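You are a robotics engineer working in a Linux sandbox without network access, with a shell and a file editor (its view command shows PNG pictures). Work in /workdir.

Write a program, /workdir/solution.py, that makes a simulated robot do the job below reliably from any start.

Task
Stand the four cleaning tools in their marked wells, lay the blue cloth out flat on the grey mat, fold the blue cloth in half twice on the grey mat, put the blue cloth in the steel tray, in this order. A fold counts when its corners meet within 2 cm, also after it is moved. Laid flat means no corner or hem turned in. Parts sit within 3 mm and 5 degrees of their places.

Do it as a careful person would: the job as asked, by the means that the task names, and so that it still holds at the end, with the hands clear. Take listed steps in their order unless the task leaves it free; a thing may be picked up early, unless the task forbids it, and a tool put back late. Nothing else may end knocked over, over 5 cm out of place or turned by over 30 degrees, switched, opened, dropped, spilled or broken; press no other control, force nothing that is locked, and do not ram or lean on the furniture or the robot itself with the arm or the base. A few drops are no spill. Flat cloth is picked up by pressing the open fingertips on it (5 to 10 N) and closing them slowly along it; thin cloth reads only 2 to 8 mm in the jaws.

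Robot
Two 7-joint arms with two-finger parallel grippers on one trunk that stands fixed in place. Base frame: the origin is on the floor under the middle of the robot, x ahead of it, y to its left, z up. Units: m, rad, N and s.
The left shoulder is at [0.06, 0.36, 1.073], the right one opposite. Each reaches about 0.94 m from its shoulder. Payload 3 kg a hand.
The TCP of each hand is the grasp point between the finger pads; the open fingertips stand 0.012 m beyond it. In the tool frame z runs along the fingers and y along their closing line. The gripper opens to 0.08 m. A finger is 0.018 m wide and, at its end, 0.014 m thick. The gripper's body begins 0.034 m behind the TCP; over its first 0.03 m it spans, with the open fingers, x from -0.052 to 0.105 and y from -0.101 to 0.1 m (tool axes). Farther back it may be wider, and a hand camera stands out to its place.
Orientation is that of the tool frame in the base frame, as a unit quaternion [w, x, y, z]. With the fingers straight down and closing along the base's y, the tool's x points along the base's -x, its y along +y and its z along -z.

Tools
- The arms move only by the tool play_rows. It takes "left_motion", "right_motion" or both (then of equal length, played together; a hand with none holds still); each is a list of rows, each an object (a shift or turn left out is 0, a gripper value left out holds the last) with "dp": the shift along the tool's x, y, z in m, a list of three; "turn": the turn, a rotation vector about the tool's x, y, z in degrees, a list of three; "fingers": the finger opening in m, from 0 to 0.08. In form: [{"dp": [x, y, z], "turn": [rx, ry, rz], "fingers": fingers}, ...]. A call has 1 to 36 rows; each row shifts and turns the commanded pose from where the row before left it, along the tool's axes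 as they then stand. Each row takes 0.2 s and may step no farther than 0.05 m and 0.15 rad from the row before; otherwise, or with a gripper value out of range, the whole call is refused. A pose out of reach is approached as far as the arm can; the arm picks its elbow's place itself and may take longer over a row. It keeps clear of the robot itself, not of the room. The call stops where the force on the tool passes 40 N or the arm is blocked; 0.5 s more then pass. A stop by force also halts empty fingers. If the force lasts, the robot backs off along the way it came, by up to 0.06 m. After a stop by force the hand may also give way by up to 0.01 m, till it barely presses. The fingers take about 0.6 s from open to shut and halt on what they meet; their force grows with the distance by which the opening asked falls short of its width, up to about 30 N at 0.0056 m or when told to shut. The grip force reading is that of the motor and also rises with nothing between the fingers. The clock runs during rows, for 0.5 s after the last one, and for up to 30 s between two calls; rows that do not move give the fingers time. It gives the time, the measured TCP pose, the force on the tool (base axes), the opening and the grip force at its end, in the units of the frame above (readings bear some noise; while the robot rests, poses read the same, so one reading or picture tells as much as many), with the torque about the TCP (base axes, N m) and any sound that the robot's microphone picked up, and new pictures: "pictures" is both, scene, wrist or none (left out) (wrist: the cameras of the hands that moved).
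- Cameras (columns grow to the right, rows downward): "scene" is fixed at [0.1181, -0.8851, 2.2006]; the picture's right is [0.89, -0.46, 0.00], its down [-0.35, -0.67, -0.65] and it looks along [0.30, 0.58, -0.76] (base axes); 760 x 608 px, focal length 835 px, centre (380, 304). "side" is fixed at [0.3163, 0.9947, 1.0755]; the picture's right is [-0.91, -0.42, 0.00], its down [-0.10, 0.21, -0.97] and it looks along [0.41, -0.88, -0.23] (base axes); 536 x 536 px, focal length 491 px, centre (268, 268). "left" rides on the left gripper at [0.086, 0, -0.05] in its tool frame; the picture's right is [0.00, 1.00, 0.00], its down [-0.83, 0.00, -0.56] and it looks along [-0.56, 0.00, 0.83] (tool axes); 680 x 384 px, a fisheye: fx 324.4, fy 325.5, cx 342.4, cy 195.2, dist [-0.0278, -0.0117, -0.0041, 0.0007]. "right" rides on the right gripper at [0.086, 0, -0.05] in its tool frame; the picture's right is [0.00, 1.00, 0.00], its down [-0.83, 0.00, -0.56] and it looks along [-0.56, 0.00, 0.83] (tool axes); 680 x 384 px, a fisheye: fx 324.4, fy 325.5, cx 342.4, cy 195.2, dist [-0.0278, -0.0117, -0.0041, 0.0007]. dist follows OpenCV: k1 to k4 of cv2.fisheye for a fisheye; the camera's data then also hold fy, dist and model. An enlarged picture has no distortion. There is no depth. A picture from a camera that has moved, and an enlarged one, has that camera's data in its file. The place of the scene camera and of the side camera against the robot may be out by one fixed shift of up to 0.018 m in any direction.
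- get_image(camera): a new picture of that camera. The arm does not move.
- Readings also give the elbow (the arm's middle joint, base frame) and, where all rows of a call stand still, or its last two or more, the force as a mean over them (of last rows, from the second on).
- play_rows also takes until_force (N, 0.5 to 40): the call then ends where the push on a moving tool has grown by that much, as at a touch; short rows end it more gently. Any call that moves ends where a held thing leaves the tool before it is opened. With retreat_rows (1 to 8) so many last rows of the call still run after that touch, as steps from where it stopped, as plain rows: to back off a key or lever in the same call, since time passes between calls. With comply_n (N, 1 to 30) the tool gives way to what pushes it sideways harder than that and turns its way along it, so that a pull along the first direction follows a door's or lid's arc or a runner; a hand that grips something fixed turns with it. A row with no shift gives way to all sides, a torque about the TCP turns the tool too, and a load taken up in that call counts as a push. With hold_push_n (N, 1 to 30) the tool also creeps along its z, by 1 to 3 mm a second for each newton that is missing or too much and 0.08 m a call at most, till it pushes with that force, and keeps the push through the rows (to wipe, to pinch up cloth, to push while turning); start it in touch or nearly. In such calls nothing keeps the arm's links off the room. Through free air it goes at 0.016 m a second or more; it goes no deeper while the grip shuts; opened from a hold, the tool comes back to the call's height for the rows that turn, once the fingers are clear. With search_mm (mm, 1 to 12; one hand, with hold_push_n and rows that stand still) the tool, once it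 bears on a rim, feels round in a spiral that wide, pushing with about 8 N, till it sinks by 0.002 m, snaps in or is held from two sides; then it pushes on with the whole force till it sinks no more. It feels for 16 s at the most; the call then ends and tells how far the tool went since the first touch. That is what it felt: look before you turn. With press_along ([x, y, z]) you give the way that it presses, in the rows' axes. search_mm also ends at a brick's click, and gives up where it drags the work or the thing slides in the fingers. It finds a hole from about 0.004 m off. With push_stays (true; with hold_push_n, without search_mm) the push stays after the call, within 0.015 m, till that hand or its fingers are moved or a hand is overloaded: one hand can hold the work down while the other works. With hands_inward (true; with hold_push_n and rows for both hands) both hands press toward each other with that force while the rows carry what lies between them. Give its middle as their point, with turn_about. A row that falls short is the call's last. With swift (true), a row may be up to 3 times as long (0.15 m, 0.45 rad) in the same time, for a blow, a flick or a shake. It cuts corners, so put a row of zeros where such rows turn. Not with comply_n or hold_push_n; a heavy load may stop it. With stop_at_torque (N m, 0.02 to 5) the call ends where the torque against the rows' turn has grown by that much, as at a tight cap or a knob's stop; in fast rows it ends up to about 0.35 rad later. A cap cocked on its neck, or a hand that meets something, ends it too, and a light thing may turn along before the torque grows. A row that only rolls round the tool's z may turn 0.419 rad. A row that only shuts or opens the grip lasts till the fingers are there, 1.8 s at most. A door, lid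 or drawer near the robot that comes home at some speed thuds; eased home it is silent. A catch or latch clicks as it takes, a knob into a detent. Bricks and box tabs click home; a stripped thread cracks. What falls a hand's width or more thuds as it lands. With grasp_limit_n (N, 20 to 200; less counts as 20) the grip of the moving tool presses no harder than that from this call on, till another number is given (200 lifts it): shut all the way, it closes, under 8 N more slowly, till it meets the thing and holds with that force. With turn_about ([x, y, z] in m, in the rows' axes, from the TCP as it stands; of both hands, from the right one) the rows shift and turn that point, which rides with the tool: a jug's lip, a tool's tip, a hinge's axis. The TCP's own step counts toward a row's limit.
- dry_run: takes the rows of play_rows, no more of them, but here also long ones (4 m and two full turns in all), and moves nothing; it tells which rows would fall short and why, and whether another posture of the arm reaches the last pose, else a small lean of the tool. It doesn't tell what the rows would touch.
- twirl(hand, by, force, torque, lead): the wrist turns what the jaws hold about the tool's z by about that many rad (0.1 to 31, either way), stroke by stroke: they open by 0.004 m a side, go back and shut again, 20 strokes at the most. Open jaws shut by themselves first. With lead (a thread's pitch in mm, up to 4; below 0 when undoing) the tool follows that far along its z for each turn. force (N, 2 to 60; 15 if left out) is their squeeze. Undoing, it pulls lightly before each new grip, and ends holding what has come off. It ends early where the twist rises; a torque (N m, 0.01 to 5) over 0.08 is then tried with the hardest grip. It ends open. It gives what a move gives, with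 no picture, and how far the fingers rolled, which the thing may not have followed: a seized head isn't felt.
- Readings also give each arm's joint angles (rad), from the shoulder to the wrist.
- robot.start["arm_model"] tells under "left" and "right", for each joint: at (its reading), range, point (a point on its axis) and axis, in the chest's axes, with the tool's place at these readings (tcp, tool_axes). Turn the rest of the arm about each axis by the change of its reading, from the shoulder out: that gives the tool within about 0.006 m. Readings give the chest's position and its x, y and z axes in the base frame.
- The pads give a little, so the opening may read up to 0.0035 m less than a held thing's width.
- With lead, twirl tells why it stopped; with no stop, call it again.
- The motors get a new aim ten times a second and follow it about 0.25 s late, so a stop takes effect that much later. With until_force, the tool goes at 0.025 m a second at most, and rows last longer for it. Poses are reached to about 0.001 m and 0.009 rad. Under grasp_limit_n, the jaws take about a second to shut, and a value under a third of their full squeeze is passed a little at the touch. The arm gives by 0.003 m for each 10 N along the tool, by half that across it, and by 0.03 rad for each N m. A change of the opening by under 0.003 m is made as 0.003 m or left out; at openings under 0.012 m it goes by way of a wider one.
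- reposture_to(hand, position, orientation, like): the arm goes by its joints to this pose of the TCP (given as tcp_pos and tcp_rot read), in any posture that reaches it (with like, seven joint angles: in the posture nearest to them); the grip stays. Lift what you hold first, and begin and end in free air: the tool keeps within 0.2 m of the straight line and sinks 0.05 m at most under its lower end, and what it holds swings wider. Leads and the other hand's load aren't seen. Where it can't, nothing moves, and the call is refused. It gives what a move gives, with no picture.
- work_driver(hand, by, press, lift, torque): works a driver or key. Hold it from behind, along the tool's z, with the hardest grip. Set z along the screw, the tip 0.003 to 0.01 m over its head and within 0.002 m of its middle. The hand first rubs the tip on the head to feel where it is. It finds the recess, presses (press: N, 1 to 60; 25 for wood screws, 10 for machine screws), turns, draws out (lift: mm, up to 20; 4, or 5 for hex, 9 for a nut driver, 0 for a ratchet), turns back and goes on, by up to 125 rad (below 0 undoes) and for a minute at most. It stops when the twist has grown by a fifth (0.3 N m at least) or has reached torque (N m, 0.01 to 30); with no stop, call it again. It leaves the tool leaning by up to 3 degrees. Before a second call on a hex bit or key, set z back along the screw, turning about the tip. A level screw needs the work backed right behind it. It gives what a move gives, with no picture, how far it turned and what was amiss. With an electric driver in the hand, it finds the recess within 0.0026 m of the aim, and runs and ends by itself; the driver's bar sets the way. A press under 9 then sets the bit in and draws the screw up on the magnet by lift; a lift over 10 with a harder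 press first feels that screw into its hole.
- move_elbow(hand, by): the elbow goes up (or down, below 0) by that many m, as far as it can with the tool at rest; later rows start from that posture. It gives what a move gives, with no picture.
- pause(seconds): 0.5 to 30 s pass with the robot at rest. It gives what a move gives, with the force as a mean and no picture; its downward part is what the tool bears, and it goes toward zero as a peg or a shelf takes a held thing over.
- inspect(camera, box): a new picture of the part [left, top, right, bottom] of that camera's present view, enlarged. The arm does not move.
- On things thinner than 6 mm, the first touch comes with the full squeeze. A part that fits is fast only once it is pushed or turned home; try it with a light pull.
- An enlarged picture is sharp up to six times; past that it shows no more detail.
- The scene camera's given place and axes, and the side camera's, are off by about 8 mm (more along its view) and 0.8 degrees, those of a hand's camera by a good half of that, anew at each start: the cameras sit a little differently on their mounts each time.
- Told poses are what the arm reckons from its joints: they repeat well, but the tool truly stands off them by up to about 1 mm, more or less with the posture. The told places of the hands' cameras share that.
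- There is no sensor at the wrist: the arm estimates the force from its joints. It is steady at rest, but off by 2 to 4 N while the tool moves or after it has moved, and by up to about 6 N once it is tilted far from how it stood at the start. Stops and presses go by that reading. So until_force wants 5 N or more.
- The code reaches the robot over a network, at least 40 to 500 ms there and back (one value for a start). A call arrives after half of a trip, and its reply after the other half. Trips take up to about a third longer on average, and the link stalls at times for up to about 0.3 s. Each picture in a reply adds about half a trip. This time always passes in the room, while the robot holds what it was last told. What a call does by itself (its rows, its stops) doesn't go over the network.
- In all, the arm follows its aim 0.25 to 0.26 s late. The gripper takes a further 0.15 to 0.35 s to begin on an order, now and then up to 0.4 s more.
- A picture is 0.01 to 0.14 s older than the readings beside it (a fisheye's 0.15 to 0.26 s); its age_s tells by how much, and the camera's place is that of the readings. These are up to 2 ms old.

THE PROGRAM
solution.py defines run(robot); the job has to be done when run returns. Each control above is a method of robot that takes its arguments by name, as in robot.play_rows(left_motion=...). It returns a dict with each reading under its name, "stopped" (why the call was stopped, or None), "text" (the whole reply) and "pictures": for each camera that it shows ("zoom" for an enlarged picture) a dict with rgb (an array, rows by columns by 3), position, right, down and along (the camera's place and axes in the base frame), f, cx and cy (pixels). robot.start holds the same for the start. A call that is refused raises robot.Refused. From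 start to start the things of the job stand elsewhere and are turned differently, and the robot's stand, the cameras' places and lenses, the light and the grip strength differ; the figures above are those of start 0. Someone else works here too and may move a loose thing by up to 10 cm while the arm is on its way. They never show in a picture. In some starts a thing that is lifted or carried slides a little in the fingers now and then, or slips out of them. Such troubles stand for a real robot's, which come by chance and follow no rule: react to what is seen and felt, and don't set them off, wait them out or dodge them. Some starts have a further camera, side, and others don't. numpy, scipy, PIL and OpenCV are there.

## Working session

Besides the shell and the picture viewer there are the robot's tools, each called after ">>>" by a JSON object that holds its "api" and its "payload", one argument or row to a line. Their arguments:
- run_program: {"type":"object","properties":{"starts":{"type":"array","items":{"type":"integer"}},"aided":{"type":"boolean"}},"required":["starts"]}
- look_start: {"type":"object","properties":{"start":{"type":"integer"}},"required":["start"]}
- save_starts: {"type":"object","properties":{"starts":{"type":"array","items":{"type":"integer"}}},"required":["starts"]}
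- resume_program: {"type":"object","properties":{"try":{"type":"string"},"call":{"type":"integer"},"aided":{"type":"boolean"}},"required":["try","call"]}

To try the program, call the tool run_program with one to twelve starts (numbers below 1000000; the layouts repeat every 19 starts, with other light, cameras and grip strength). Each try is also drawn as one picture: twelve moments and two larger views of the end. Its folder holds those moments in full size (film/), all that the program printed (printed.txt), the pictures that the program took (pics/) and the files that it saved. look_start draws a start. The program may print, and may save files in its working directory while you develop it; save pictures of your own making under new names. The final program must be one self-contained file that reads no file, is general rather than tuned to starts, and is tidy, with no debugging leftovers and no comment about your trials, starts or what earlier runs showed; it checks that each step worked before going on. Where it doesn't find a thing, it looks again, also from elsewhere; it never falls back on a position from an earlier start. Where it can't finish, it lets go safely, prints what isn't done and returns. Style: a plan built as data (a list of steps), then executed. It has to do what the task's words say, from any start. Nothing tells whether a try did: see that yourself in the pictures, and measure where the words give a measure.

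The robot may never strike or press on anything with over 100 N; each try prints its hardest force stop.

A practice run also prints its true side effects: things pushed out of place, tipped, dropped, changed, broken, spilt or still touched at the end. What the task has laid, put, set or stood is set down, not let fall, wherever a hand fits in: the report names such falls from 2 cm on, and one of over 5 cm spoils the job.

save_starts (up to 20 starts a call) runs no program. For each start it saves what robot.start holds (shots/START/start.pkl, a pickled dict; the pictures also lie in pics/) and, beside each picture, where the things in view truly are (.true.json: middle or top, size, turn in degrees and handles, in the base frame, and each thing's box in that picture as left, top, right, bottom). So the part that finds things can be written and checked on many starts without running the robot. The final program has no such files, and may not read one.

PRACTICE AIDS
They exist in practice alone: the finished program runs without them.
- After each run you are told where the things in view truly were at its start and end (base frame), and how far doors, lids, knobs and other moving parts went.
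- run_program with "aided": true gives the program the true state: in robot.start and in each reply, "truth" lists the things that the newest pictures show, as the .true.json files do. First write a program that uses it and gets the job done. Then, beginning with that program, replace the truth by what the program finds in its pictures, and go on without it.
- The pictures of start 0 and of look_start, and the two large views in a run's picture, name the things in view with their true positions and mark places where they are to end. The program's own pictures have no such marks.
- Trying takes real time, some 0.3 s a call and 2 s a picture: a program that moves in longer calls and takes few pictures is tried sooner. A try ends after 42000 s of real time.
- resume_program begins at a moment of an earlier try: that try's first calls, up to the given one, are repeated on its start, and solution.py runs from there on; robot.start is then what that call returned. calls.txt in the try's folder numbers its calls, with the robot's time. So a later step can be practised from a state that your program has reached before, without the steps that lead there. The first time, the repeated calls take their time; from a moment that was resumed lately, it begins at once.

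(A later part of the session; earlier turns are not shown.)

>>> {"api": "run_program", "payload": {
  "starts": [75,76,77,78,79,80,81,82,83,84,85,86],
  "aided": true
}}

```text
start 75: the program ran to its end; ended at 762 s after 317 calls; force stops 0; side effects: none; picture: runs/075_start75/film.png
truly, at the start (base frame, m): dust blower middle [0.717, 0.352, 0.797], turned -40.0 degrees; dropper bottle middle [0.74, 0.433, 0.785], turned 156.0 degrees; swab tube middle [0.602, 0.435, 0.789], turned -95.0 degrees; lens brush middle [0.535, 0.392, 0.791], turned -89.0 degrees; blue cloth middle [0.418, -0.266, 0.746], its own corners [[0.351, -0.378, 0.741], [0.507, -0.414, 0.741], [0.409, -0.185, 0.749], [0.344, -0.113, 0.741]], 51% lying open; grey mat top [0.568, 0.065, 0.742], turned -90.0 degrees; steel tray top [0.713, -0.26, 0.744], turned -90.0 degrees; steel tray middle [0.713, -0.26, 0.752], turned -90.0 degrees; leaflet middle [0.893, 0.114, 0.873], turned -89.0 degrees; thumb nut middle [0.638, 0.598, 0.746], turned 90.0 degrees; thumb nut middle [0.568, 0.598, 0.746], turned 90.0 degrees; thumb nut middle [0.708, 0.598, 0.746], turned 90.0 degrees; glass trap chamber middle [0.783, 0.598, 0.775], turned -90.0 degrees
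truly, at the end (base frame, m): dust blower middle [0.675, 0.296, 0.803], turned -39.0 degrees; dropper bottle middle [0.602, 0.296, 0.791], turned -174.0 degrees; swab tube middle [0.561, 1.275, 0.751], turned 58.0 degrees; lens brush middle [0.472, 0.294, 0.798], turned -74.0 degrees; blue cloth middle [0.418, -0.266, 0.746], its own corners [[0.351, -0.378, 0.741], [0.507, -0.414, 0.741], [0.409, -0.185, 0.749], [0.344, -0.113, 0.741]], 51% lying open; grey mat top [0.568, 0.065, 0.742], turned -90.0 degrees; steel tray top [0.713, -0.26, 0.744], turned -90.0 degrees; thumb nut middle [0.568, 0.598, 0.746], turned 90.0 degrees; thumb nut middle [0.638, 0.598, 0.746], turned 90.0 degrees; cooling plate middle [0.593, 0.697, 0.745], turned -90.0 degrees
Trouble: stopped in row 8 (left hand): the held thing left the tool; the commanded pose is now the measured one
Trouble: the swab tube is not in its well
Trouble: the swab tube is not in its well
Trouble: the swab tube is not in its well
Trouble: the swab tube is not in its well
Trouble: the swab tube is not in its well
Trouble: the swab tube is not in its well
Trouble: the swab tube is not in its well
Trouble: the swab tube is not in its well
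Trouble: the swab tube is not in its well
Not done: stand the four tools in their wells
Not done: set the right camera by the mat
Not done: lay the cloth out flat on the mat
Not done: fold the cloth in half
Not done: fold the cloth in half again
Not done: press the corners together
Not done: slide the cloth to the bench's edge
Not done: put the cloth in the tray
Not done: settle the folded cloth in the tray
Not done: take the hands away
END gap 342.3

start 76: the program ran to its end; ended at 384 s after 200 calls; force stops 0; side effects: none; picture: runs/075_start76/film.png
truly, at the start (base frame, m): dust blower middle [0.562, 0.526, 0.797], turned 94.0 degrees; dropper bottle middle [0.863, 0.533, 0.785], turned 16.0 degrees; swab tube middle [0.634, 0.5, 0.789], turned -106.0 degrees; lens brush middle [0.76, 0.489, 0.791], turned -67.0 degrees; blue cloth middle [0.635, -0.203, 0.746], its own corners [[0.568, -0.313, 0.741], [0.723, -0.35, 0.741], [0.626, -0.121, 0.749], [0.561, -0.049, 0.741]], 51% lying open; grey mat top [0.718, 0.165, 0.742], turned -90.0 degrees; steel tray top [0.863, -0.16, 0.744], turned -90.0 degrees
truly, at the end (base frame, m): dust blower middle [0.825, 0.395, 0.803], turned 94.0 degrees; dropper bottle middle [0.752, 0.395, 0.791], turned 151.0 degrees; swab tube middle [0.684, 0.396, 0.795], turned -106.0 degrees; lens brush middle [0.622, 0.395, 0.798], turned 24.0 degrees; blue cloth middle [0.859, -0.154, 0.75], its own corners [[0.796, -0.087, 0.745], [0.8, -0.087, 0.746], [0.795, -0.09, 0.747], [0.793, -0.101, 0.748]], 24% lying open; grey mat top [0.718, 0.165, 0.742], turned -90.0 degrees; steel tray top [0.863, -0.16, 0.744], turned -90.0 degrees; thumb nut middle [0.718, 0.698, 0.746], turned 90.0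 degrees; steel tray middle [0.863, -0.16, 0.752], turned -90.0 degrees; thumb nut middle [0.788, 0.698, 0.746], turned 90.0 degrees
The job is done.
END gap 15.8

start 77: the program ran to its end; ended at 402 s after 212 calls; force stops 0; side effects: none; picture: runs/075_start77/film.png
truly, at the start (base frame, m): dust blower middle [0.792, 0.562, 0.797], turned 124.0 degrees; dropper bottle middle [0.695, 0.59, 0.785], turned -121.0 degrees; swab tube middle [0.73, 0.542, 0.789], turned -91.0 degrees; lens brush middle [0.694, 0.522, 0.791], turned -84.0 degrees; blue cloth middle [0.565, -0.153, 0.746], its own corners [[0.492, -0.26, 0.741], [0.644, -0.306, 0.741], [0.561, -0.072, 0.749], [0.501, 0.004, 0.741]], 51% lying open; grey mat top [0.668, 0.215, 0.742], turned -90.0 degrees; steel tray top [0.813, -0.11, 0.744], turned -90.0 degrees
truly, at the end (base frame, m): dust blower middle [0.776, 0.446, 0.803], turned 124.0 degrees; dropper bottle middle [0.702, 0.444, 0.791], turned -121.0 degrees; swab tube middle [0.634, 0.445, 0.795], turned -76.0 degrees; lens brush middle [0.572, 0.445, 0.797], turned 6.0 degrees; blue cloth middle [0.807, -0.114, 0.747], its own corners [[0.747, -0.049, 0.745], [0.751, -0.05, 0.746], [0.745, -0.042, 0.747], [0.746, -0.053, 0.749]], 28% lying open; grey mat top [0.668, 0.215, 0.742], turned -90.0 degrees; steel tray top [0.813, -0.11, 0.744], turned -90.0 degrees; thumb nut middle [0.668, 0.748, 0.746], turned 90.0 degrees; steel tray middle [0.813, -0.11, 0.752], turned -90.0 degrees; thumb nut middle [0.738, 0.748, 0.746], turned 90.0 degrees
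The job is done.
END gap 11.2

start 78: the program ran to its end; ended at 386 s after 195 calls; force stops 0; side effects: none; picture: runs/075_start78/film.png
truly, at the start (base frame, m): dust blower middle [0.591, 0.404, 0.797], turned 59.0 degrees; dropper bottle middle [0.826, 0.402, 0.785], turned -64.0 degrees; swab tube middle [0.75, 0.365, 0.789], turned -91.0 degrees; lens brush middle [0.688, 0.413, 0.791], turned -91.0 degrees; blue cloth middle [0.591, -0.299, 0.746], its own corners [[0.503, -0.394, 0.741], [0.647, -0.462, 0.741], [0.598, -0.218, 0.75], [0.55, -0.134, 0.741]], 50% lying open; grey mat top [0.718, 0.065, 0.742], turned -90.0 degrees; steel tray top [0.863, -0.26, 0.744], turned -90.0 degrees; steel tray middle [0.863, -0.26, 0.752], turned -90.0 degrees
truly, at the end (base frame, m): dust blower middle [0.825, 0.295, 0.803], turned 58.0 degrees; dropper bottle middle [0.752, 0.295, 0.791], turned -33.0 degrees; swab tube middle [0.684, 0.295, 0.795], turned -76.0 degrees; lens brush middle [0.622, 0.296, 0.798], turned -45.0 degrees; blue cloth middle [0.86, -0.258, 0.751], its own corners [[0.799, -0.19, 0.746], [0.803, -0.191, 0.746], [0.8, -0.193, 0.747], [0.797, -0.203, 0.748]], 24% lying open; grey mat top [0.718, 0.065, 0.742], turned -90.0 degrees; steel tray top [0.863, -0.26, 0.744], turned -90.0 degrees; thumb nut middle [0.718, 0.598, 0.746], turned 90.0 degrees; steel tray middle [0.863, -0.26, 0.752], turned -90.0 degrees; thumb nut middle [0.788, 0.598, 0.746], turned 90.0 degrees
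The job is done.
END gap 13.6

start 79: the program ran to its end; ended at 395 s after 199 calls; force stops 0; side effects: none; picture: runs/075_start79/film.png
truly, at the start (base frame, m): dust blower middle [0.575, 0.518, 0.797], turned 129.0 degrees; dropper bottle middle [0.842, 0.517, 0.785], turned 152.0 degrees; swab tube middle [0.763, 0.512, 0.789], turned -84.0 degrees; lens brush middle [0.635, 0.493, 0.791], turned -96.0 degrees; blue cloth middle [0.601, -0.191, 0.746], its own corners [[0.514, -0.286, 0.741], [0.659, -0.353, 0.741], [0.609, -0.109, 0.749], [0.559, -0.026, 0.741]], 51% lying open; grey mat top [0.718, 0.165, 0.742], turned -90.0 degrees; steel tray top [0.863, -0.16, 0.744], turned -90.0 degrees; thumb nut middle [0.718, 0.698, 0.746], turned 90.0 degrees
truly, at the end (base frame, m): dust blower middle [0.826, 0.394, 0.803], turned 129.0 degrees; dropper bottle middle [0.753, 0.394, 0.791], turned 152.0 degrees; swab tube middle [0.683, 0.395, 0.795], turned -83.0 degrees; lens brush middle [0.622, 0.395, 0.798], turned -66.0 degrees; blue cloth middle [0.859, -0.164, 0.752], its own corners [[0.799, -0.1, 0.745], [0.803, -0.101, 0.746], [0.796, -0.094, 0.746], [0.794, -0.106, 0.748]], 25% lying open; grey mat top [0.718, 0.165, 0.742], turned -90.0 degrees; steel tray top [0.863, -0.16, 0.744], turned -90.0 degrees; thumb nut middle [0.718, 0.698, 0.746], turned 90.0 degrees; steel tray middle [0.863, -0.16, 0.752], turned -90.0 degrees; thumb nut middle [0.788, 0.698, 0.746], turned 90.0 degrees
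The job is done.
END gap 12.3

start 80: the program ran to its end; ended at 387 s after 199 calls; force stops 0; side effects: none; picture: runs/075_start80/film.png
truly, at the start (base frame, m): dust blower middle [0.569, 0.405, 0.797], turned 84.0 degrees; dropper bottle middle [0.563, 0.329, 0.785], turned 33.0 degrees; swab tube middle [0.782, 0.366, 0.789], turned -86.0 degrees; lens brush middle [0.655, 0.413, 0.791], turned -71.0 degrees; blue cloth middle [0.621, -0.3, 0.746], its own corners [[0.561, -0.414, 0.741], [0.718, -0.443, 0.741], [0.607, -0.22, 0.749], [0.539, -0.152, 0.741]], 51% lying open; grey mat top [0.718, 0.065, 0.742], turned -90.0 degrees; steel tray top [0.863, -0.26, 0.744], turned -90.0 degrees; steel tray middle [0.863, -0.26, 0.752], turned -90.0 degrees; thumb nut middle [0.718, 0.598, 0.746], turned 90.0 degrees; thumb nut middle [0.788, 0.598, 0.746], turned 90.0 degrees
truly, at the end (base frame, m): dust blower middle [0.825, 0.296, 0.803], turned 83.0 degrees; dropper bottle middle [0.752, 0.295, 0.791], turned 34.0 degrees; swab tube middle [0.684, 0.296, 0.795], turned -86.0 degrees; lens brush middle [0.622, 0.295, 0.798], turned -41.0 degrees; blue cloth middle [0.863, -0.254, 0.751], its own corners [[0.8, -0.186, 0.751], [0.804, -0.188, 0.752], [0.8, -0.19, 0.752], [0.796, -0.201, 0.75]], 24% lying open; grey mat top [0.718, 0.065, 0.742], turned -90.0 degrees; steel tray top [0.863, -0.26, 0.744], turned -90.0 degrees; thumb nut middle [0.718, 0.598, 0.746], turned 90.0 degrees; steel tray middle [0.863, -0.26, 0.752], turned -90.0 degrees; thumb nut middle [0.788, 0.598, 0.746], turned 90.0 degrees
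The job is done.
END gap 15.6

start 81: the program ran to its end; ended at 407 s after 204 calls; force stops 0; side effects: none; picture: runs/075_start81/film.png
truly, at the start (base frame, m): dust blower middle [0.397, 0.436, 0.797], turned -87.0 degrees; dropper bottle middle [0.774, 0.473, 0.785], turned 68.0 degrees; swab tube middle [0.562, 0.49, 0.789], turned -58.0 degrees; lens brush middle [0.464, 0.42, 0.791], turned -97.0 degrees; blue cloth middle [0.434, -0.216, 0.746], its own corners [[0.363, -0.328, 0.741], [0.521, -0.365, 0.741], [0.426, -0.135, 0.749], [0.362, -0.062, 0.741]], 51% lying open; grey mat top [0.568, 0.115, 0.742], turned -90.0 degrees; steel tray top [0.713, -0.21, 0.744], turned -90.0 degrees; steel tray middle [0.713, -0.21, 0.752], turned -90.0 degrees
truly, at the end (base frame, m): dust blower middle [0.676, 0.346, 0.803], turned -88.0 degrees; dropper bottle middle [0.602, 0.346, 0.791], turned 69.0 degrees; swab tube middle [0.534, 0.346, 0.795], turned -57.0 degrees; lens brush middle [0.472, 0.345, 0.798], turned -83.0 degrees; blue cloth middle [0.716, -0.222, 0.762], its own corners [[0.645, -0.164, 0.754], [0.647, -0.174, 0.752], [0.648, -0.154, 0.753], [0.648, -0.171, 0.758]], 22% lying open; grey mat top [0.568, 0.115, 0.742], turned -90.0 degrees; steel tray top [0.713, -0.21, 0.744], turned -90.0 degrees; thumb nut middle [0.568, 0.648, 0.746], turned 90.0 degrees; steel tray middle [0.713, -0.21, 0.752], turned -90.0 degrees; thumb nut middle [0.638, 0.648, 0.746], turned 90.0 degrees
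The job is done.
END gap 20.0

start 82: the program ran to its end; ended at 419 s after 197 calls; force stops 0; side effects: none; picture: runs/075_start82/film.png
truly, at the start (base frame, m): dust blower middle [0.577, 0.46, 0.797], turned 70.0 degrees; dropper bottle middle [0.649, 0.496, 0.785], turned -121.0 degrees; swab tube middle [0.854, 0.47, 0.789], turned -86.0 degrees; lens brush middle [0.751, 0.453, 0.791], turned -117.0 degrees; blue cloth middle [0.628, -0.226, 0.746], its own corners [[0.56, -0.337, 0.741], [0.716, -0.374, 0.741], [0.619, -0.144, 0.749], [0.555, -0.073, 0.741]], 52% lying open; grey mat top [0.768, 0.115, 0.742], turned -90.0 degrees; steel tray top [0.913, -0.21, 0.744], turned -90.0 degrees
truly, at the end (base frame, m): dust blower middle [0.875, 0.346, 0.803], turned 70.0 degrees; dropper bottle middle [0.802, 0.346, 0.791], turned -60.0 degrees; swab tube middle [0.735, 0.346, 0.795], turned -26.0 degrees; lens brush middle [0.672, 0.345, 0.797], turned -56.0 degrees; blue cloth middle [0.891, -0.212, 0.75], its own corners [[0.829, -0.146, 0.745], [0.832, -0.147, 0.746], [0.829, -0.144, 0.747], [0.827, -0.154, 0.748]], 25% lying open; grey mat top [0.768, 0.115, 0.742], turned -90.0 degrees; steel tray top [0.913, -0.21, 0.744], turned -90.0 degrees; thumb nut middle [0.768, 0.648, 0.746], turned 90.0 degrees; steel tray middle [0.913, -0.21, 0.752], turned -90.0 degrees; thumb nut middle [0.838, 0.648, 0.746], turned 90.0 degrees
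The job is done.
END gap 10.2

start 83: the program ran to its end; ended at 426 s after 207 calls; force stops 0; side effects: none; picture: runs/075_start83/film.png
truly, at the start (base frame, m): dust blower middle [0.524, 0.376, 0.797], turned -86.0 degrees; dropper bottle middle [0.614, 0.437, 0.785], turned 36.0 degrees; swab tube middle [0.744, 0.397, 0.789], turned -72.0 degrees; lens brush middle [0.681, 0.405, 0.791], turned -58.0 degrees; blue cloth middle [0.537, -0.288, 0.746], its own corners [[0.483, -0.405, 0.741], [0.641, -0.425, 0.741], [0.52, -0.208, 0.749], [0.447, -0.144, 0.741]], 51% lying open; grey mat top [0.618, 0.065, 0.742], turned -90.0 degrees; steel tray top [0.763, -0.26, 0.744], turned -90.0 degrees; steel tray middle [0.763, -0.26, 0.752], turned -90.0 degrees; thumb nut middle [0.618, 0.598, 0.746], turned 90.0 degrees; thumb nut middle [0.688, 0.598, 0.746], turned 90.0 degrees; thumb nut middle [0.758, 0.598, 0.746], turned 90.0 degrees; cooling plate middle [0.643, 0.698, 0.745], turned -90.0 degrees; glass trap chamber middle [0.833, 0.598, 0.775], turned -90.0 degrees; leaflet middle [0.941, 0.214, 0.873], turned -82.0 degrees
truly, at the end (base frame, m): dust blower middle [0.725, 0.296, 0.803], turned -84.0 degrees; dropper bottle middle [0.651, 0.296, 0.791], turned 126.0 degrees; swab tube middle [0.584, 0.296, 0.795], turned -72.0 degrees; lens brush middle [0.521, 0.295, 0.798], turned 1.0 degrees; blue cloth middle [0.758, -0.259, 0.748], its own corners [[0.694, -0.191, 0.746], [0.696, -0.194, 0.747], [0.694, -0.193, 0.748], [0.694, -0.206, 0.749]], 26% lying open; grey mat top [0.618, 0.065, 0.742], turned -90.0 degrees; steel tray top [0.763, -0.26, 0.744], turned -90.0 degrees; thumb nut middle [0.618, 0.598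, 0.746], turned 90.0 degrees; steel tray middle [0.763, -0.26, 0.752], turned -90.0 degrees; thumb nut middle [0.688, 0.598, 0.746], turned 90.0 degrees
The job is done.
END gap 15.3

start 84: the program ran to its end; ended at 506 s after 257 calls; force stops 0; side effects: none; picture: runs/075_start84/film.png
truly, at the start (base frame, m): dust blower middle [0.487, 0.431, 0.797], turned 128.0 degrees; dropper bottle middle [0.734, 0.407, 0.785], turned 43.0 degrees; swab tube middle [0.601, 0.435, 0.789], turned -103.0 degrees; lens brush middle [0.631, 0.381, 0.791], turned -92.0 degrees; blue cloth middle [0.497, -0.282, 0.746], its own corners [[0.449, -0.404, 0.741], [0.609, -0.413, 0.741], [0.475, -0.204, 0.749], [0.398, -0.144, 0.741]], 51% lying open; grey mat top [0.618, 0.065, 0.742], turned -90.0 degrees; steel tray top [0.763, -0.26, 0.744], turned -90.0 degrees; steel tray middle [0.763, -0.26, 0.752], turned -90.0 degrees; thumb nut middle [0.618, 0.598, 0.746], turned 90.0 degrees; thumb nut middle [0.688, 0.598, 0.746], turned 90.0 degrees
truly, at the end (base frame, m): dust blower middle [0.725, 0.296, 0.803], turned 128.0 degrees; dropper bottle middle [0.653, 0.295, 0.791], turned 24.0 degrees; swab tube middle [0.584, 0.295, 0.795], turned -101.0 degrees; lens brush middle [0.522, 0.295, 0.798], turned 7.0 degrees; blue cloth middle [0.757, -0.257, 0.749], its own corners [[0.691, -0.191, 0.746], [0.694, -0.193, 0.746], [0.695, -0.191, 0.747], [0.694, -0.206, 0.748]], 25% lying open; grey mat top [0.618, 0.065, 0.742], turned -90.0 degrees; steel tray top [0.763, -0.26, 0.744], turned -90.0 degrees; thumb nut middle [0.618, 0.598, 0.746], turned 90.0 degrees; steel tray middle [0.763, -0.26, 0.752], turned -90.0 degrees
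Trouble: stopped in row 11 (left hand): the held thing left the tool; the commanded pose is now the measured one
The job is done.
END gap 15.4

start 85: the program ran to its end; ended at 415 s after 195 calls; force stops 0; side effects: none; picture: runs/075_start85/film.png
truly, at the start (base frame, m): dust blower middle [0.561, 0.563, 0.797], turned -99.0 degrees; dropper bottle middle [0.784, 0.497, 0.785], turned -113.0 degrees; swab tube middle [0.84, 0.432, 0.789], turned -56.0 degrees; lens brush middle [0.601, 0.491, 0.791], turned -64.0 degrees; blue cloth middle [0.548, -0.184, 0.746], its own corners [[0.459, -0.277, 0.741], [0.601, -0.348, 0.741], [0.558, -0.103, 0.749], [0.511, -0.019, 0.741]], 51% lying open; grey mat top [0.668, 0.165, 0.742], turned -90.0 degrees; steel tray top [0.813, -0.16, 0.744], turned -90.0 degrees
truly, at the end (base frame, m): dust blower middle [0.775, 0.395, 0.803], turned -100.0 degrees; dropper bottle middle [0.702, 0.395, 0.791], turned -114.0 degrees; swab tube middle [0.634, 0.395, 0.795], turned -56.0 degrees; lens brush middle [0.572, 0.395, 0.797], turned -18.0 degrees; blue cloth middle [0.805, -0.163, 0.747], its own corners [[0.739, -0.098, 0.746], [0.743, -0.102, 0.746], [0.745, -0.093, 0.747], [0.744, -0.103, 0.748]], 27% lying open; grey mat top [0.668, 0.165, 0.742], turned -90.0 degrees; steel tray top [0.813, -0.16, 0.744], turned -90.0 degrees; steel tray middle [0.813, -0.16, 0.752], turned -90.0 degrees; thumb nut middle [0.738, 0.698, 0.746], turned 90.0 degrees
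The job is done.
END gap 10.1

start 86: the program ran to its end; ended at 411 s after 199 calls; force stops 0; side effects: none; picture: runs/075_start86/film.png
truly, at the start (base frame, m): dust blower middle [0.597, 0.4, 0.797], turned 75.0 degrees; dropper bottle middle [0.857, 0.387, 0.785], turned -101.0 degrees; swab tube middle [0.799, 0.416, 0.789], turned -81.0 degrees; lens brush middle [0.753, 0.367, 0.791], turned -70.0 degrees; blue cloth middle [0.597, -0.276, 0.746], its own corners [[0.547, -0.396, 0.741], [0.706, -0.41, 0.741], [0.577, -0.198, 0.75], [0.503, -0.135, 0.741]], 51% lying open; grey mat top [0.718, 0.065, 0.742], turned -90.0 degrees; steel tray top [0.863, -0.26, 0.744], turned -90.0 degrees; steel tray middle [0.863, -0.26, 0.752], turned -90.0 degrees
truly, at the end (base frame, m): dust blower middle [0.825, 0.296, 0.803], turned 74.0 degrees; dropper bottle middle [0.752, 0.295, 0.791], turned 34.0 degrees; swab tube middle [0.684, 0.296, 0.795], turned -65.0 degrees; lens brush middle [0.622, 0.295, 0.798], turned 20.0 degrees; blue cloth middle [0.856, -0.26, 0.747], its own corners [[0.797, -0.194, 0.745], [0.799, -0.196, 0.746], [0.795, -0.189, 0.747], [0.794, -0.198, 0.749]], 27% lying open; grey mat top [0.718, 0.065, 0.742], turned -90.0 degrees; steel tray top [0.863, -0.26, 0.744], turned -90.0 degrees; thumb nut middle [0.718, 0.598, 0.746], turned 90.0 degrees; steel tray middle [0.863, -0.26, 0.752], turned -90.0 degrees; thumb nut middle [0.788, 0.598, 0.746], turned 90.0 degrees
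The job is done.
END gap 9.3
```

```bash
cd /workdir; cut -c1-230 runs/075_start75/log.txt | head -70
```

```text
[0 0s] ===== find the mat and the wells
[14 30s] ===== stand the four tools in their wells
[46 95s]    STOP stopped in row 8 (left hand): the held thing left the tool; the commanded pose is now the measured one
[46 98s] PRINT Trouble: stopped in row 8 (left hand): the held thing left the tool; the commanded pose is now the measured one
[48 101s] ===== stand the four tools in their wells
[103 221s]    STOP stopped in row 10 (left hand): the force on the tool changed by as much as was asked; the commanded pose now l
[107 230s] PRINT Trouble: the swab tube is not in its well
[109 232s] ===== stand the four tools in their wells
[134 286s] PRINT Trouble: the swab tube is not in its well
[135 297s] ===== stand the four tools in their wells
[160 351s] PRINT Trouble: the swab tube is not in its well
[161 360s] ===== stand the four tools in their wells
[186 415s] PRINT Trouble: the swab tube is not in its well
[187 425s] ===== stand the four tools in their wells
[212 479s] PRINT Trouble: the swab tube is not in its well
[213 490s] ===== stand the four tools in their wells
[238 545s] PRINT Trouble: the swab tube is not in its well
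[239 558s] ===== stand the four tools in their wells
[264 613s] PRINT Trouble: the swab tube is not in its well
[265 622s] ===== stand the four tools in their wells
[290 679s] PRINT Trouble: the swab tube is not in its well
[291 693s] ===== stand the four tools in their wells
[316 750s] PRINT Trouble: the swab tube is not in its well
[317 762s] PRINT Not done: stand the four tools in their wells
[317 762s] PRINT Not done: set the right camera by the mat
[317 762s] PRINT Not done: lay the cloth out flat on the mat
[317 762s] PRINT Not done: fold the cloth in half
[317 762s] PRINT Not done: fold the cloth in half again
[317 762s] PRINT Not done: press the corners together
[317 762s] PRINT Not done: slide the cloth to the bench's edge
[317 762s] PRINT Not done: put the cloth in the tray
[317 762s] PRINT Not done: settle the folded cloth in the tray
[317 762s] PRINT Not done: take the hands away
[317 762s] PRINT END gap 342.3
```

```bash
cd /workdir; cat dev/p/50_rack.py
```

```text
# ---------------------------------------------------------------------------- standing the tools

TOOL_SEARCHES = (   # views, and the middle and reach of the area searched, from the middle of the mat
    ((Pose(vec(0.1, 0.26, 0.3), 90), Pose(vec(-0.12, 0.26, 0.3), 90), Pose(vec(-0.16, 0.35, 0.3), 0)),
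     vec(0.05, 0.33, 0), (0.3, 0.18)),
    ((Pose(vec(0.02, 0.35, 0.32), 0), Pose(vec(0, 0.36, 0.32), -90), Pose(vec(-0.16, 0.36, 0.32), -90)),
     vec(0.05, 0.24, 0), (0.32, 0.32)),
    ((Pose(vec(-0.2, 0.05, 0.36), 0), Pose(vec(0, 0.05, 0.36), 0), Pose(vec(0, 0.1, 0.36), -90),
      Pose(vec(0, 0.46, 0.36), 90), Pose(vec(-0.15, 0.5, 0.36), 0)),
     vec(0.05, 0.2, 0), (0.34, 0.55)),
)
CLOSE_VIEWS = (Pose(vec(0, 0.02, 0.19), -90), Pose(vec(0, 0, 0.19), 0), Pose(vec(0, -0.02, 0.19), 80))
ABOVE_RIM = (0.026, 1)  # the heights on a tool that show when it stands in its well
OVER_TOOLS = 0.15       # a height at which the fingers pass over all the tools
BODY = vec(-0.052, 0, -0.3), vec(0.105, 0.101, -0.034)


def clearance(pose, opening, points):
    """The least distance between the hand and some points; below 0 if one is inside."""
    local = (points - pose.at) @ pose.axes
    local[:, 1] = abs(local[:, 1])
    flare = 0.5 * np.clip(FINGERTIP - local[:, 2:], 0, 0.046) * Y
    finger = vec(-0.01, opening / 2, -0.034), vec(0.01, opening / 2 + 0.014, FINGERTIP) + flare
    gaps = [np.maximum(low - local, local - high) for low, high in (BODY, finger)]
    return min((np.linalg.norm(gap.clip(0), axis=1) + gap.max(1).clip(None, 0)).min() for gap in gaps)


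def lowest(pose):
    """The height of the lowest corner of the hand's body."""
    return min((pose.at + pose.axes @ vec(end[0], 0, BODY[1][2]))[2] for end in BODY)


def setting_pose(goal, held, yaw):
    """The pose in which the hand gives a held tool a stance."""
    plumb = Pose(np.zeros(3), yaw)
    axes = Rotation.align_vectors([goal.axis], [held.in_room(plumb).axis])[0].as_matrix() @ plumb.axes
    return Pose.of(goal.foot - axes @ held.foot, axes, yaw)


def distance_to_line(points, start, end):
    along = np.clip((points - start) @ (end - start) / np.sum((end - start) ** 2), 0, 1)
    return np.linalg.norm(points - start - np.outer(along, end - start), axis=1).min()


class Racking:
    """Stands the tools in their wells, with the left hand."""

    def __init__(self, arms, scene):
        self.arms, self.scene = arms, scene

    @property
    def pose(self):
        return self.arms.pose("left")

    def seat(self, tool):
        return Stance(self.scene.wells[tool] + WELL_FLOOR * Z, Z)

    def seated(self, tool):
        return tool in self.scene.stances and np.allclose(self.scene.stances[tool].foot, self.seat(tool).foot)

    def grounded(self, foot):
        """An upright stance on the bench, on the mat or on the plate that bears the wells."""
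        wells = np.array(list(self.scene.wells.values()))
        on_plate = ((wells.min(0) - 0.035 < foot) & (foot < wells.max(0) + 0.035))[:2].all()
        on_mat = (abs(foot - self.scene.mat) < MAT_HALF)[:2].all()
        return Stance(level(foot) + (WELL_FLOOR * on_plate + MAT_TOP * on_mat) * Z, Z)

    def travel(self, goal, fingers=None):
        """Goes over the tools to a pose, and turns only where the leaflet is well away."""
        line = self.scene.mat[0] + 0.1
        start, end = (pose.at_height(max(pose.at[2], OVER_TOOLS + 0.0015 * np.linalg.norm(pose.tilt)))
                      for pose in (self.pose, goal))
        way = [start] + [pose.moved(min(0, line - pose.at[0]) * X) for pose in (start, end)] + [end, goal]
        self.arms.follow({"left": way}, [1] * len(way), fingers)

    def feel_way(self, goal, force, step=0.005):
        """Goes slowly to a pose; tells whether the hand met something on the way."""
        count = int(np.linalg.norm(goal.at - self.pose.at) / step) + 1
        return self.arms.play(self.arms.rows({"left": [goal]}, [count]), until_force=force) is not None

    def note(self, tool, views, grid):
        """Looks for a tool in some views; tells whether it was found."""
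        seat = self.seat(tool)
        if best_match(views, tool, seat[None], ABOVE_RIM)[1] > 0.35:
            self.travel(Pose(seat.at(0.16), 80), WIDE_OPEN)
            if self.sight(tool, seat, 0.008, ABOVE_RIM):
                self.scene.stances[tool] = seat
                return True
        stance, score = find_tool(views, tool, grid)
        self.scene.stances.pop(tool, None)
        if score > 1.05:
            self.scene.stances[tool] = self.grounded(stance.foot) if stance.upright else stance
        return score > 1.05

    def find_tools(self):
        """Finds the tools that are not in their wells yet, from more and more places if need be."""
        mat, views = self.scene.mat, []
        missing = [tool for tool in TOOLS if not self.seated(tool)]
        for poses, middle, reach in TOOL_SEARCHES:
            if missing:
                self.travel(self.arms.in_reach("left", poses[0].moved(mat)), WIDE_OPEN)
                views += look_round(self.arms, "left", mat, poses)
                missing = [tool for tool in missing if not self.note(tool, views, Grid(mat + middle, *reach, 0.004))]

    def inspect(self, tool):
        """Measures a fallen tool from close above it."""
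        middle = level(self.scene.stances[tool].at(tool.length / 2))
        over = middle + min(0, self.scene.mat[0] + 0.1 - middle[0]) * X
        self.travel(self.arms.in_reach("left", CLOSE_VIEWS[0].moved(over)), WIDE_OPEN)
        if not self.note(tool, look_round(self.arms, "left", over, CLOSE_VIEWS), Grid(middle, 0.09, 0.09, 0.003)):
            raise Trouble(f"the {tool.name} is not where it was")

    def rate(self, pose, opening, stance, obstacles):
        """How good a pose is for taking or setting down a tool: by the room round the hand,
        the camera's sight of the tool and the turn of the wrist."""
        above = pose.moved(0.06 * Z)
        reachable = self.arms.reaches("left", pose) and self.arms.reaches("left", above)
        if not reachable or self.arms.allowed_yaw("left", pose) != pose.yaw:
            return -np.inf
        room = min(clearance(pose.moved(lift * Z), opening, obstacles) for lift in (0, 0.025, 0.06))
        sight = distance_to_line(obstacles, stance.foot + 0.03 * stance.axis, above.at + above.axes @ CAMERA)
        return 100 * min(room, 0.008) + 10 * min(room, 0.02) + 10 * min(sight, 0.02) - abs(pose.yaw) / 1500

    def plan(self, tool):
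        """(rating, pose for taking an upright tool, yaw for setting it into its well)."""
        stance, seat, obstacles, plans = self.scene.stances[tool], self.seat(tool), self.scene.obstacles(tool), []
        for pitch in (0, 6, -6, 12, -12, 18, -18, 24, -24):
            grips = [Pose(stance.foot + tool.grip * Z, yaw).leant(pitch, yaw) for yaw in range(-195, 120, 15)]
            held = stance.in_hand(grips[0])
            taking, grip = max(((self.rate(grip, tool.opening, stance, obstacles), grip) for grip in grips),
                               key=itemgetter(0))
            setting, yaw = max((self.rate(setting_pose(seat, held, other.yaw), tool.opening, seat, obstacles)
                                - abs(other.yaw - grip.yaw) / 1500, other.yaw) for other in grips)
            plans.append((min(taking, setting) + 0.1 * max(taking, setting) - abs(pitch) / 80, grip, yaw))
        return max(plans, key=itemgetter(0))

    def sight(self, tool, stance, reach, heights=WHOLE):
        """Measures a tool again from where the hand is; gives None if it is not about there."""
        view = self.arms.look("left")
        found = fit_level([view], tool, stance, heights, reach + 0.003)
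        there = paint_match(view, tool, found[None], heights)[0] > 0.6 and apart(found.foot, stance.foot) < reach
        return found if there else None

    def take(self, tool, grip, opening, hover):
        """Grips a tool, feeling the way down from a height, and gives its stance in the hand."""
        stance = self.scene.stances[tool]
        held = stance.in_hand(grip)
        self.travel(grip.moved((hover + 0.02) * Z), WIDE_OPEN)
        stance = self.sight(tool, stance, 0.01)
        if not stance:
            raise Trouble(f"the {tool.name} is not where it was")
        grip = grip.to(stance.foot - grip.axes @ held.foot)
        self.arms.move({"left": grip.moved(hover * Z)}, fingers=opening)
        self.arms.set_fingers(["left"], opening)
        if self.feel_way(grip, 6) and self.pose.at[2] > min(grip.at[2] + 0.01, 0.03):
            raise Trouble(f"the hand met something on its way down to the {tool.name}")
        self.arms.set_fingers(["left"], 0)
        if not 0.004 < self.arms.opening("left") < opening - 0.008:
            raise Trouble(f"the fingers missed the {tool.name}")
        return held

    def look_at_held(self, tool, held):
        """Checks that the tool is still in the hand; gives its stance there, and the view."""
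        view = self.arms.look("left")
        if self.arms.opening("left") < 0.002:
            raise Trouble(f"the {tool.name} slipped out of the fingers")
        return fit_held(view, tool, self.pose, held), view

    def route(self, tool, held, end):
        """The lowest and shortest clear way for a held tool, from here to over a pose."""
        obstacles = self.scene.obstacles(tool)

        def clear(start, goal):
            poses = [start.blend(goal, share) for share in np.linspace(0, 1, 20)]
            return all(clearance(pose, tool.opening - 0.016, obstacles) > 0.008
                       and distance_to_line(obstacles, held.in_room(pose).foot + tool.radius_above(0) * Z, pose.at)
                       > tool.radius_above(0) + 0.007 for pose in poses)

        for height in (0.038, 0.135):
            start, goal = (pose.moved((height - held.in_room(pose).foot[2]) * Z) for pose in (self.pose, end))
            shifts = sorted(Grid(np.zeros(3), 0.12, 0.12, 0.04).points.reshape(-1, 3), key=np.linalg.norm)
            for shift, share in itertools.product(shifts, (0.5, 0, 1)):
                turned_so = start.blend(goal, share)
                via = turned_so.to(start.blend(goal, 0.5).at + shift)
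                if self.arms.reaches("left", via) and clear(start, via) and clear(via, goal):
                    return [start, via, goal]
        return [start, start.blend(goal, 0.5), goal]

    def carry(self, tool, held, end):
        start, via, goal = self.route(tool, held, end)
        self.arms.move({"left": start}, 0.015)
        legs = [int(apart(one.at, other.at) / 0.02) + 1 for one, other in ((start, via), (via, goal))]
        self.arms.follow({"left": [via, goal]}, legs)

    def insert(self, tool, held, yaw):
        """Lowers the tool into its well, and aims anew after each touch of the rim.
        Gives the tool's stance in the hand, and whether it went in."""
        seat = self.seat(tool)
        for miss in (0 * X, 0 * X, *(0.0015 * heading(yaw + turn) for turn in (0, 180, 90, 270))):
            held, _ = self.look_at_held(tool, held)
            self.arms.move({"left": setting_pose(seat, held, yaw).moved(0.028 * Z)}, 0.015)
            held, view = self.look_at_held(tool, held)
            foot = fit_level([view], tool, held.in_room(self.pose), (0, 0.03)).foot
            well, _ = find_well([view], tool, seat.foot, (0.003, 0.003), 0.0002, level(view.camera()[0] - foot))
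            self.arms.move({"left": self.pose.moved(level(well - foot) + miss - 0.004 * Z)}, 0.002)
            self.feel_way(self.pose.moved((WELL_FLOOR - 0.003 - held.in_room(self.pose).foot[2]) * Z), 9, 0.003)
            if held.in_room(self.pose).foot[2] < WELL_FLOOR + 0.007:
                return held, True
            self.arms.move({"left": self.pose.moved(0.014 * Z)}, 0.007)
        return held, False

    def let_go(self, tool):
        self.arms.set_fingers(["left"], tool.opening)
        self.arms.move({"left": self.pose.moved(0.06 * Z)}, 0.02)
        self.arms.set_fingers(["left"], WIDE_OPEN)

    def stand_in_well(self, tool, grip, yaw):
        origin = self.scene.stances[tool]
        held = self.take(tool, grip, tool.opening, 0.05)
        self.carry(tool, held, setting_pose(self.seat(tool), held, yaw))
        held, went_in = self.insert(tool, held, yaw)
        if not went_in:
            back = setting_pose(origin, held, grip.yaw)
            self.carry(tool, held, back)
            self.feel_way(back.moved(-0.01 * Z), 6)
        self.let_go(tool)
        if not self.sight(tool, self.seat(tool), 0.008, ABOVE_RIM):
            raise Trouble(f"the {tool.name} did not go into its well")
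        self.scene.stances[tool] = self.seat(tool)

    def grips_on_fallen(self, tool, stance, heights, pitches):
        """(rating, grip, opening) for grips across a fallen tool."""
        obstacles = self.scene.obstacles(tool)
        for height, turn, pitch in itertools.product(heights, range(-360, 361, 180), pitches):
            at, yaw = stance.at(height), bearing(stance.axis) + turn
            grip = Pose(level(at) + max(at[2], 0.018) * Z, yaw).leant(pitch, yaw)
            opening = 2 * tool.radius_near(height) + 0.018
            if lowest(grip) > 0.006:
                rating = min(self.rate(grip, opening, stance, obstacles), 0.8)
                yield rating - abs(height - 0.035) - abs(pitch) / 900, grip, opening

    def places_on_mat(self, tool):
        """(rating, stance) for standing a tool on the mat, or laying it where it can be stood up from."""
        obstacles = self.scene.obstacles(tool)
        for x, y in itertools.product((-0.12, -0.04), (0.06, 0, -0.06)):
            spot = self.scene.mat + vec(x, y, MAT_TOP)
            room = min(0.15, distance_to_line(obstacles, spot, spot + 0.01 * X)) - 0.1 * abs(y) + 0.01 * x
            yield 0.4 + room, Stance(spot, Z)
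            for turn in (-90, 90):
                axis = heading(bearing(spot - SHOULDER["left"]) + turn)
                lying = Stance(spot + tool.radius_above(0) * Z - tool.length / 2 * axis, axis)
                if any(rating > 0.6 and lying.in_hand(grip).axis[0] < 0
                       for rating, grip, _ in self.grips_on_fallen(tool, lying, [tool.grip], [-42])):
                    yield room, lying

    def rescues(self, tool):
        """Ways to take a fallen tool to the mat, as (rating, grip, opening, pose for letting go).
        It is stood up where the grip allows that, and else laid down to be gripped anew."""
        stance, places = self.scene.stances[tool], list(self.places_on_mat(tool))
        grips = self.grips_on_fallen(tool, stance, (tool.grip, 0.045, 0.03, 0.012), (0, 17, -14, -28, -42))
        for (rating, grip, opening), (bonus, goal) in itertools.product([g for g in grips if g[0] > -2], places):
            held, outward = stance.in_hand(grip), bearing(goal.foot - SHOULDER["left"])
            for end in (setting_pose(goal, held, outward + turn) for turn in (-90, 90)):
                if lowest(end) > 0.006 and np.linalg.norm(end.tilt) < 55 and self.arms.reaches("left", end):
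                    yield rating + bonus, grip, opening, end

    def rescue(self, tool):
        self.inspect(tool)
        if self.scene.stances[tool].upright:
            return
        rating, grip, opening, end = max(self.rescues(tool), key=itemgetter(0), default=(-np.inf,) * 4)
        if rating < -1:
            raise Trouble(f"there is no room to take the fallen {tool.name}")
        held = self.take(tool, grip, opening, 0.11)
        self.arms.move({"left": self.pose.moved(0.06 * Z)}, 0.015)
        self.travel(end.moved(0.025 * Z))
        self.feel_way(end.moved(-0.01 * Z), 6, 0.003)
        stance = held.in_room(self.pose)
        self.scene.stances[tool] = self.grounded(stance.foot) if stance.upright else stance
        self.arms.move({"left": self.pose.moved(0.001 * Z)})
        self.arms.set_fingers(["left"], min(WIDE_OPEN, opening + 0.02))
        self.arms.move({"left": self.pose.moved(-0.05 * self.pose.axes[:, 2])}, 0.015)

    def next_move(self):
        waiting = [tool for tool in self.scene.stances if not self.seated(tool)]
        fallen = [tool for tool in waiting if not self.scene.stances[tool].upright]
        plans = [(tool, *self.plan(tool)) for tool in waiting if tool not in fallen]
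        tool, rating, grip, yaw = max(plans, key=lambda plan: min(plan[1], 1.1) - plan[0].length,
                                      default=(None, -1, None, None))
        if fallen and (rating < 0 or max((way[0] for way in self.rescues(fallen[0])), default=0) > 0.45):
            self.rescue(fallen[0])
        elif rating < 0:
            raise Trouble(f"there is no room to take the {tool.name}")
        else:
            self.stand_in_well(tool, grip, yaw)

    def stand_all(self):
        self.find_tools()
        for _ in range(3 * len(TOOLS)):
            if not all(map(self.seated, self.scene.stances)):
                self.next_move()
        missing = [tool.name for tool in TOOLS if not self.seated(tool)]
        if missing:
            raise Trouble(f"the {missing[0]} is not in its well")

    def recover(self):
        """Frees the hand after trouble, without letting anything fall."""
        if self.arms.opening("left") > 0.003 and self.arms.reply["left_grasp_force"] > 10:
            self.feel_way(self.pose.at_height(0.015), 6)
        self.arms.set_fingers(["left"], np.clip(self.arms.opening("left") + 0.016, 0.04, WIDE_OPEN))
        self.arms.rise(["left"], OVER_TOOLS + 0.03)
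```

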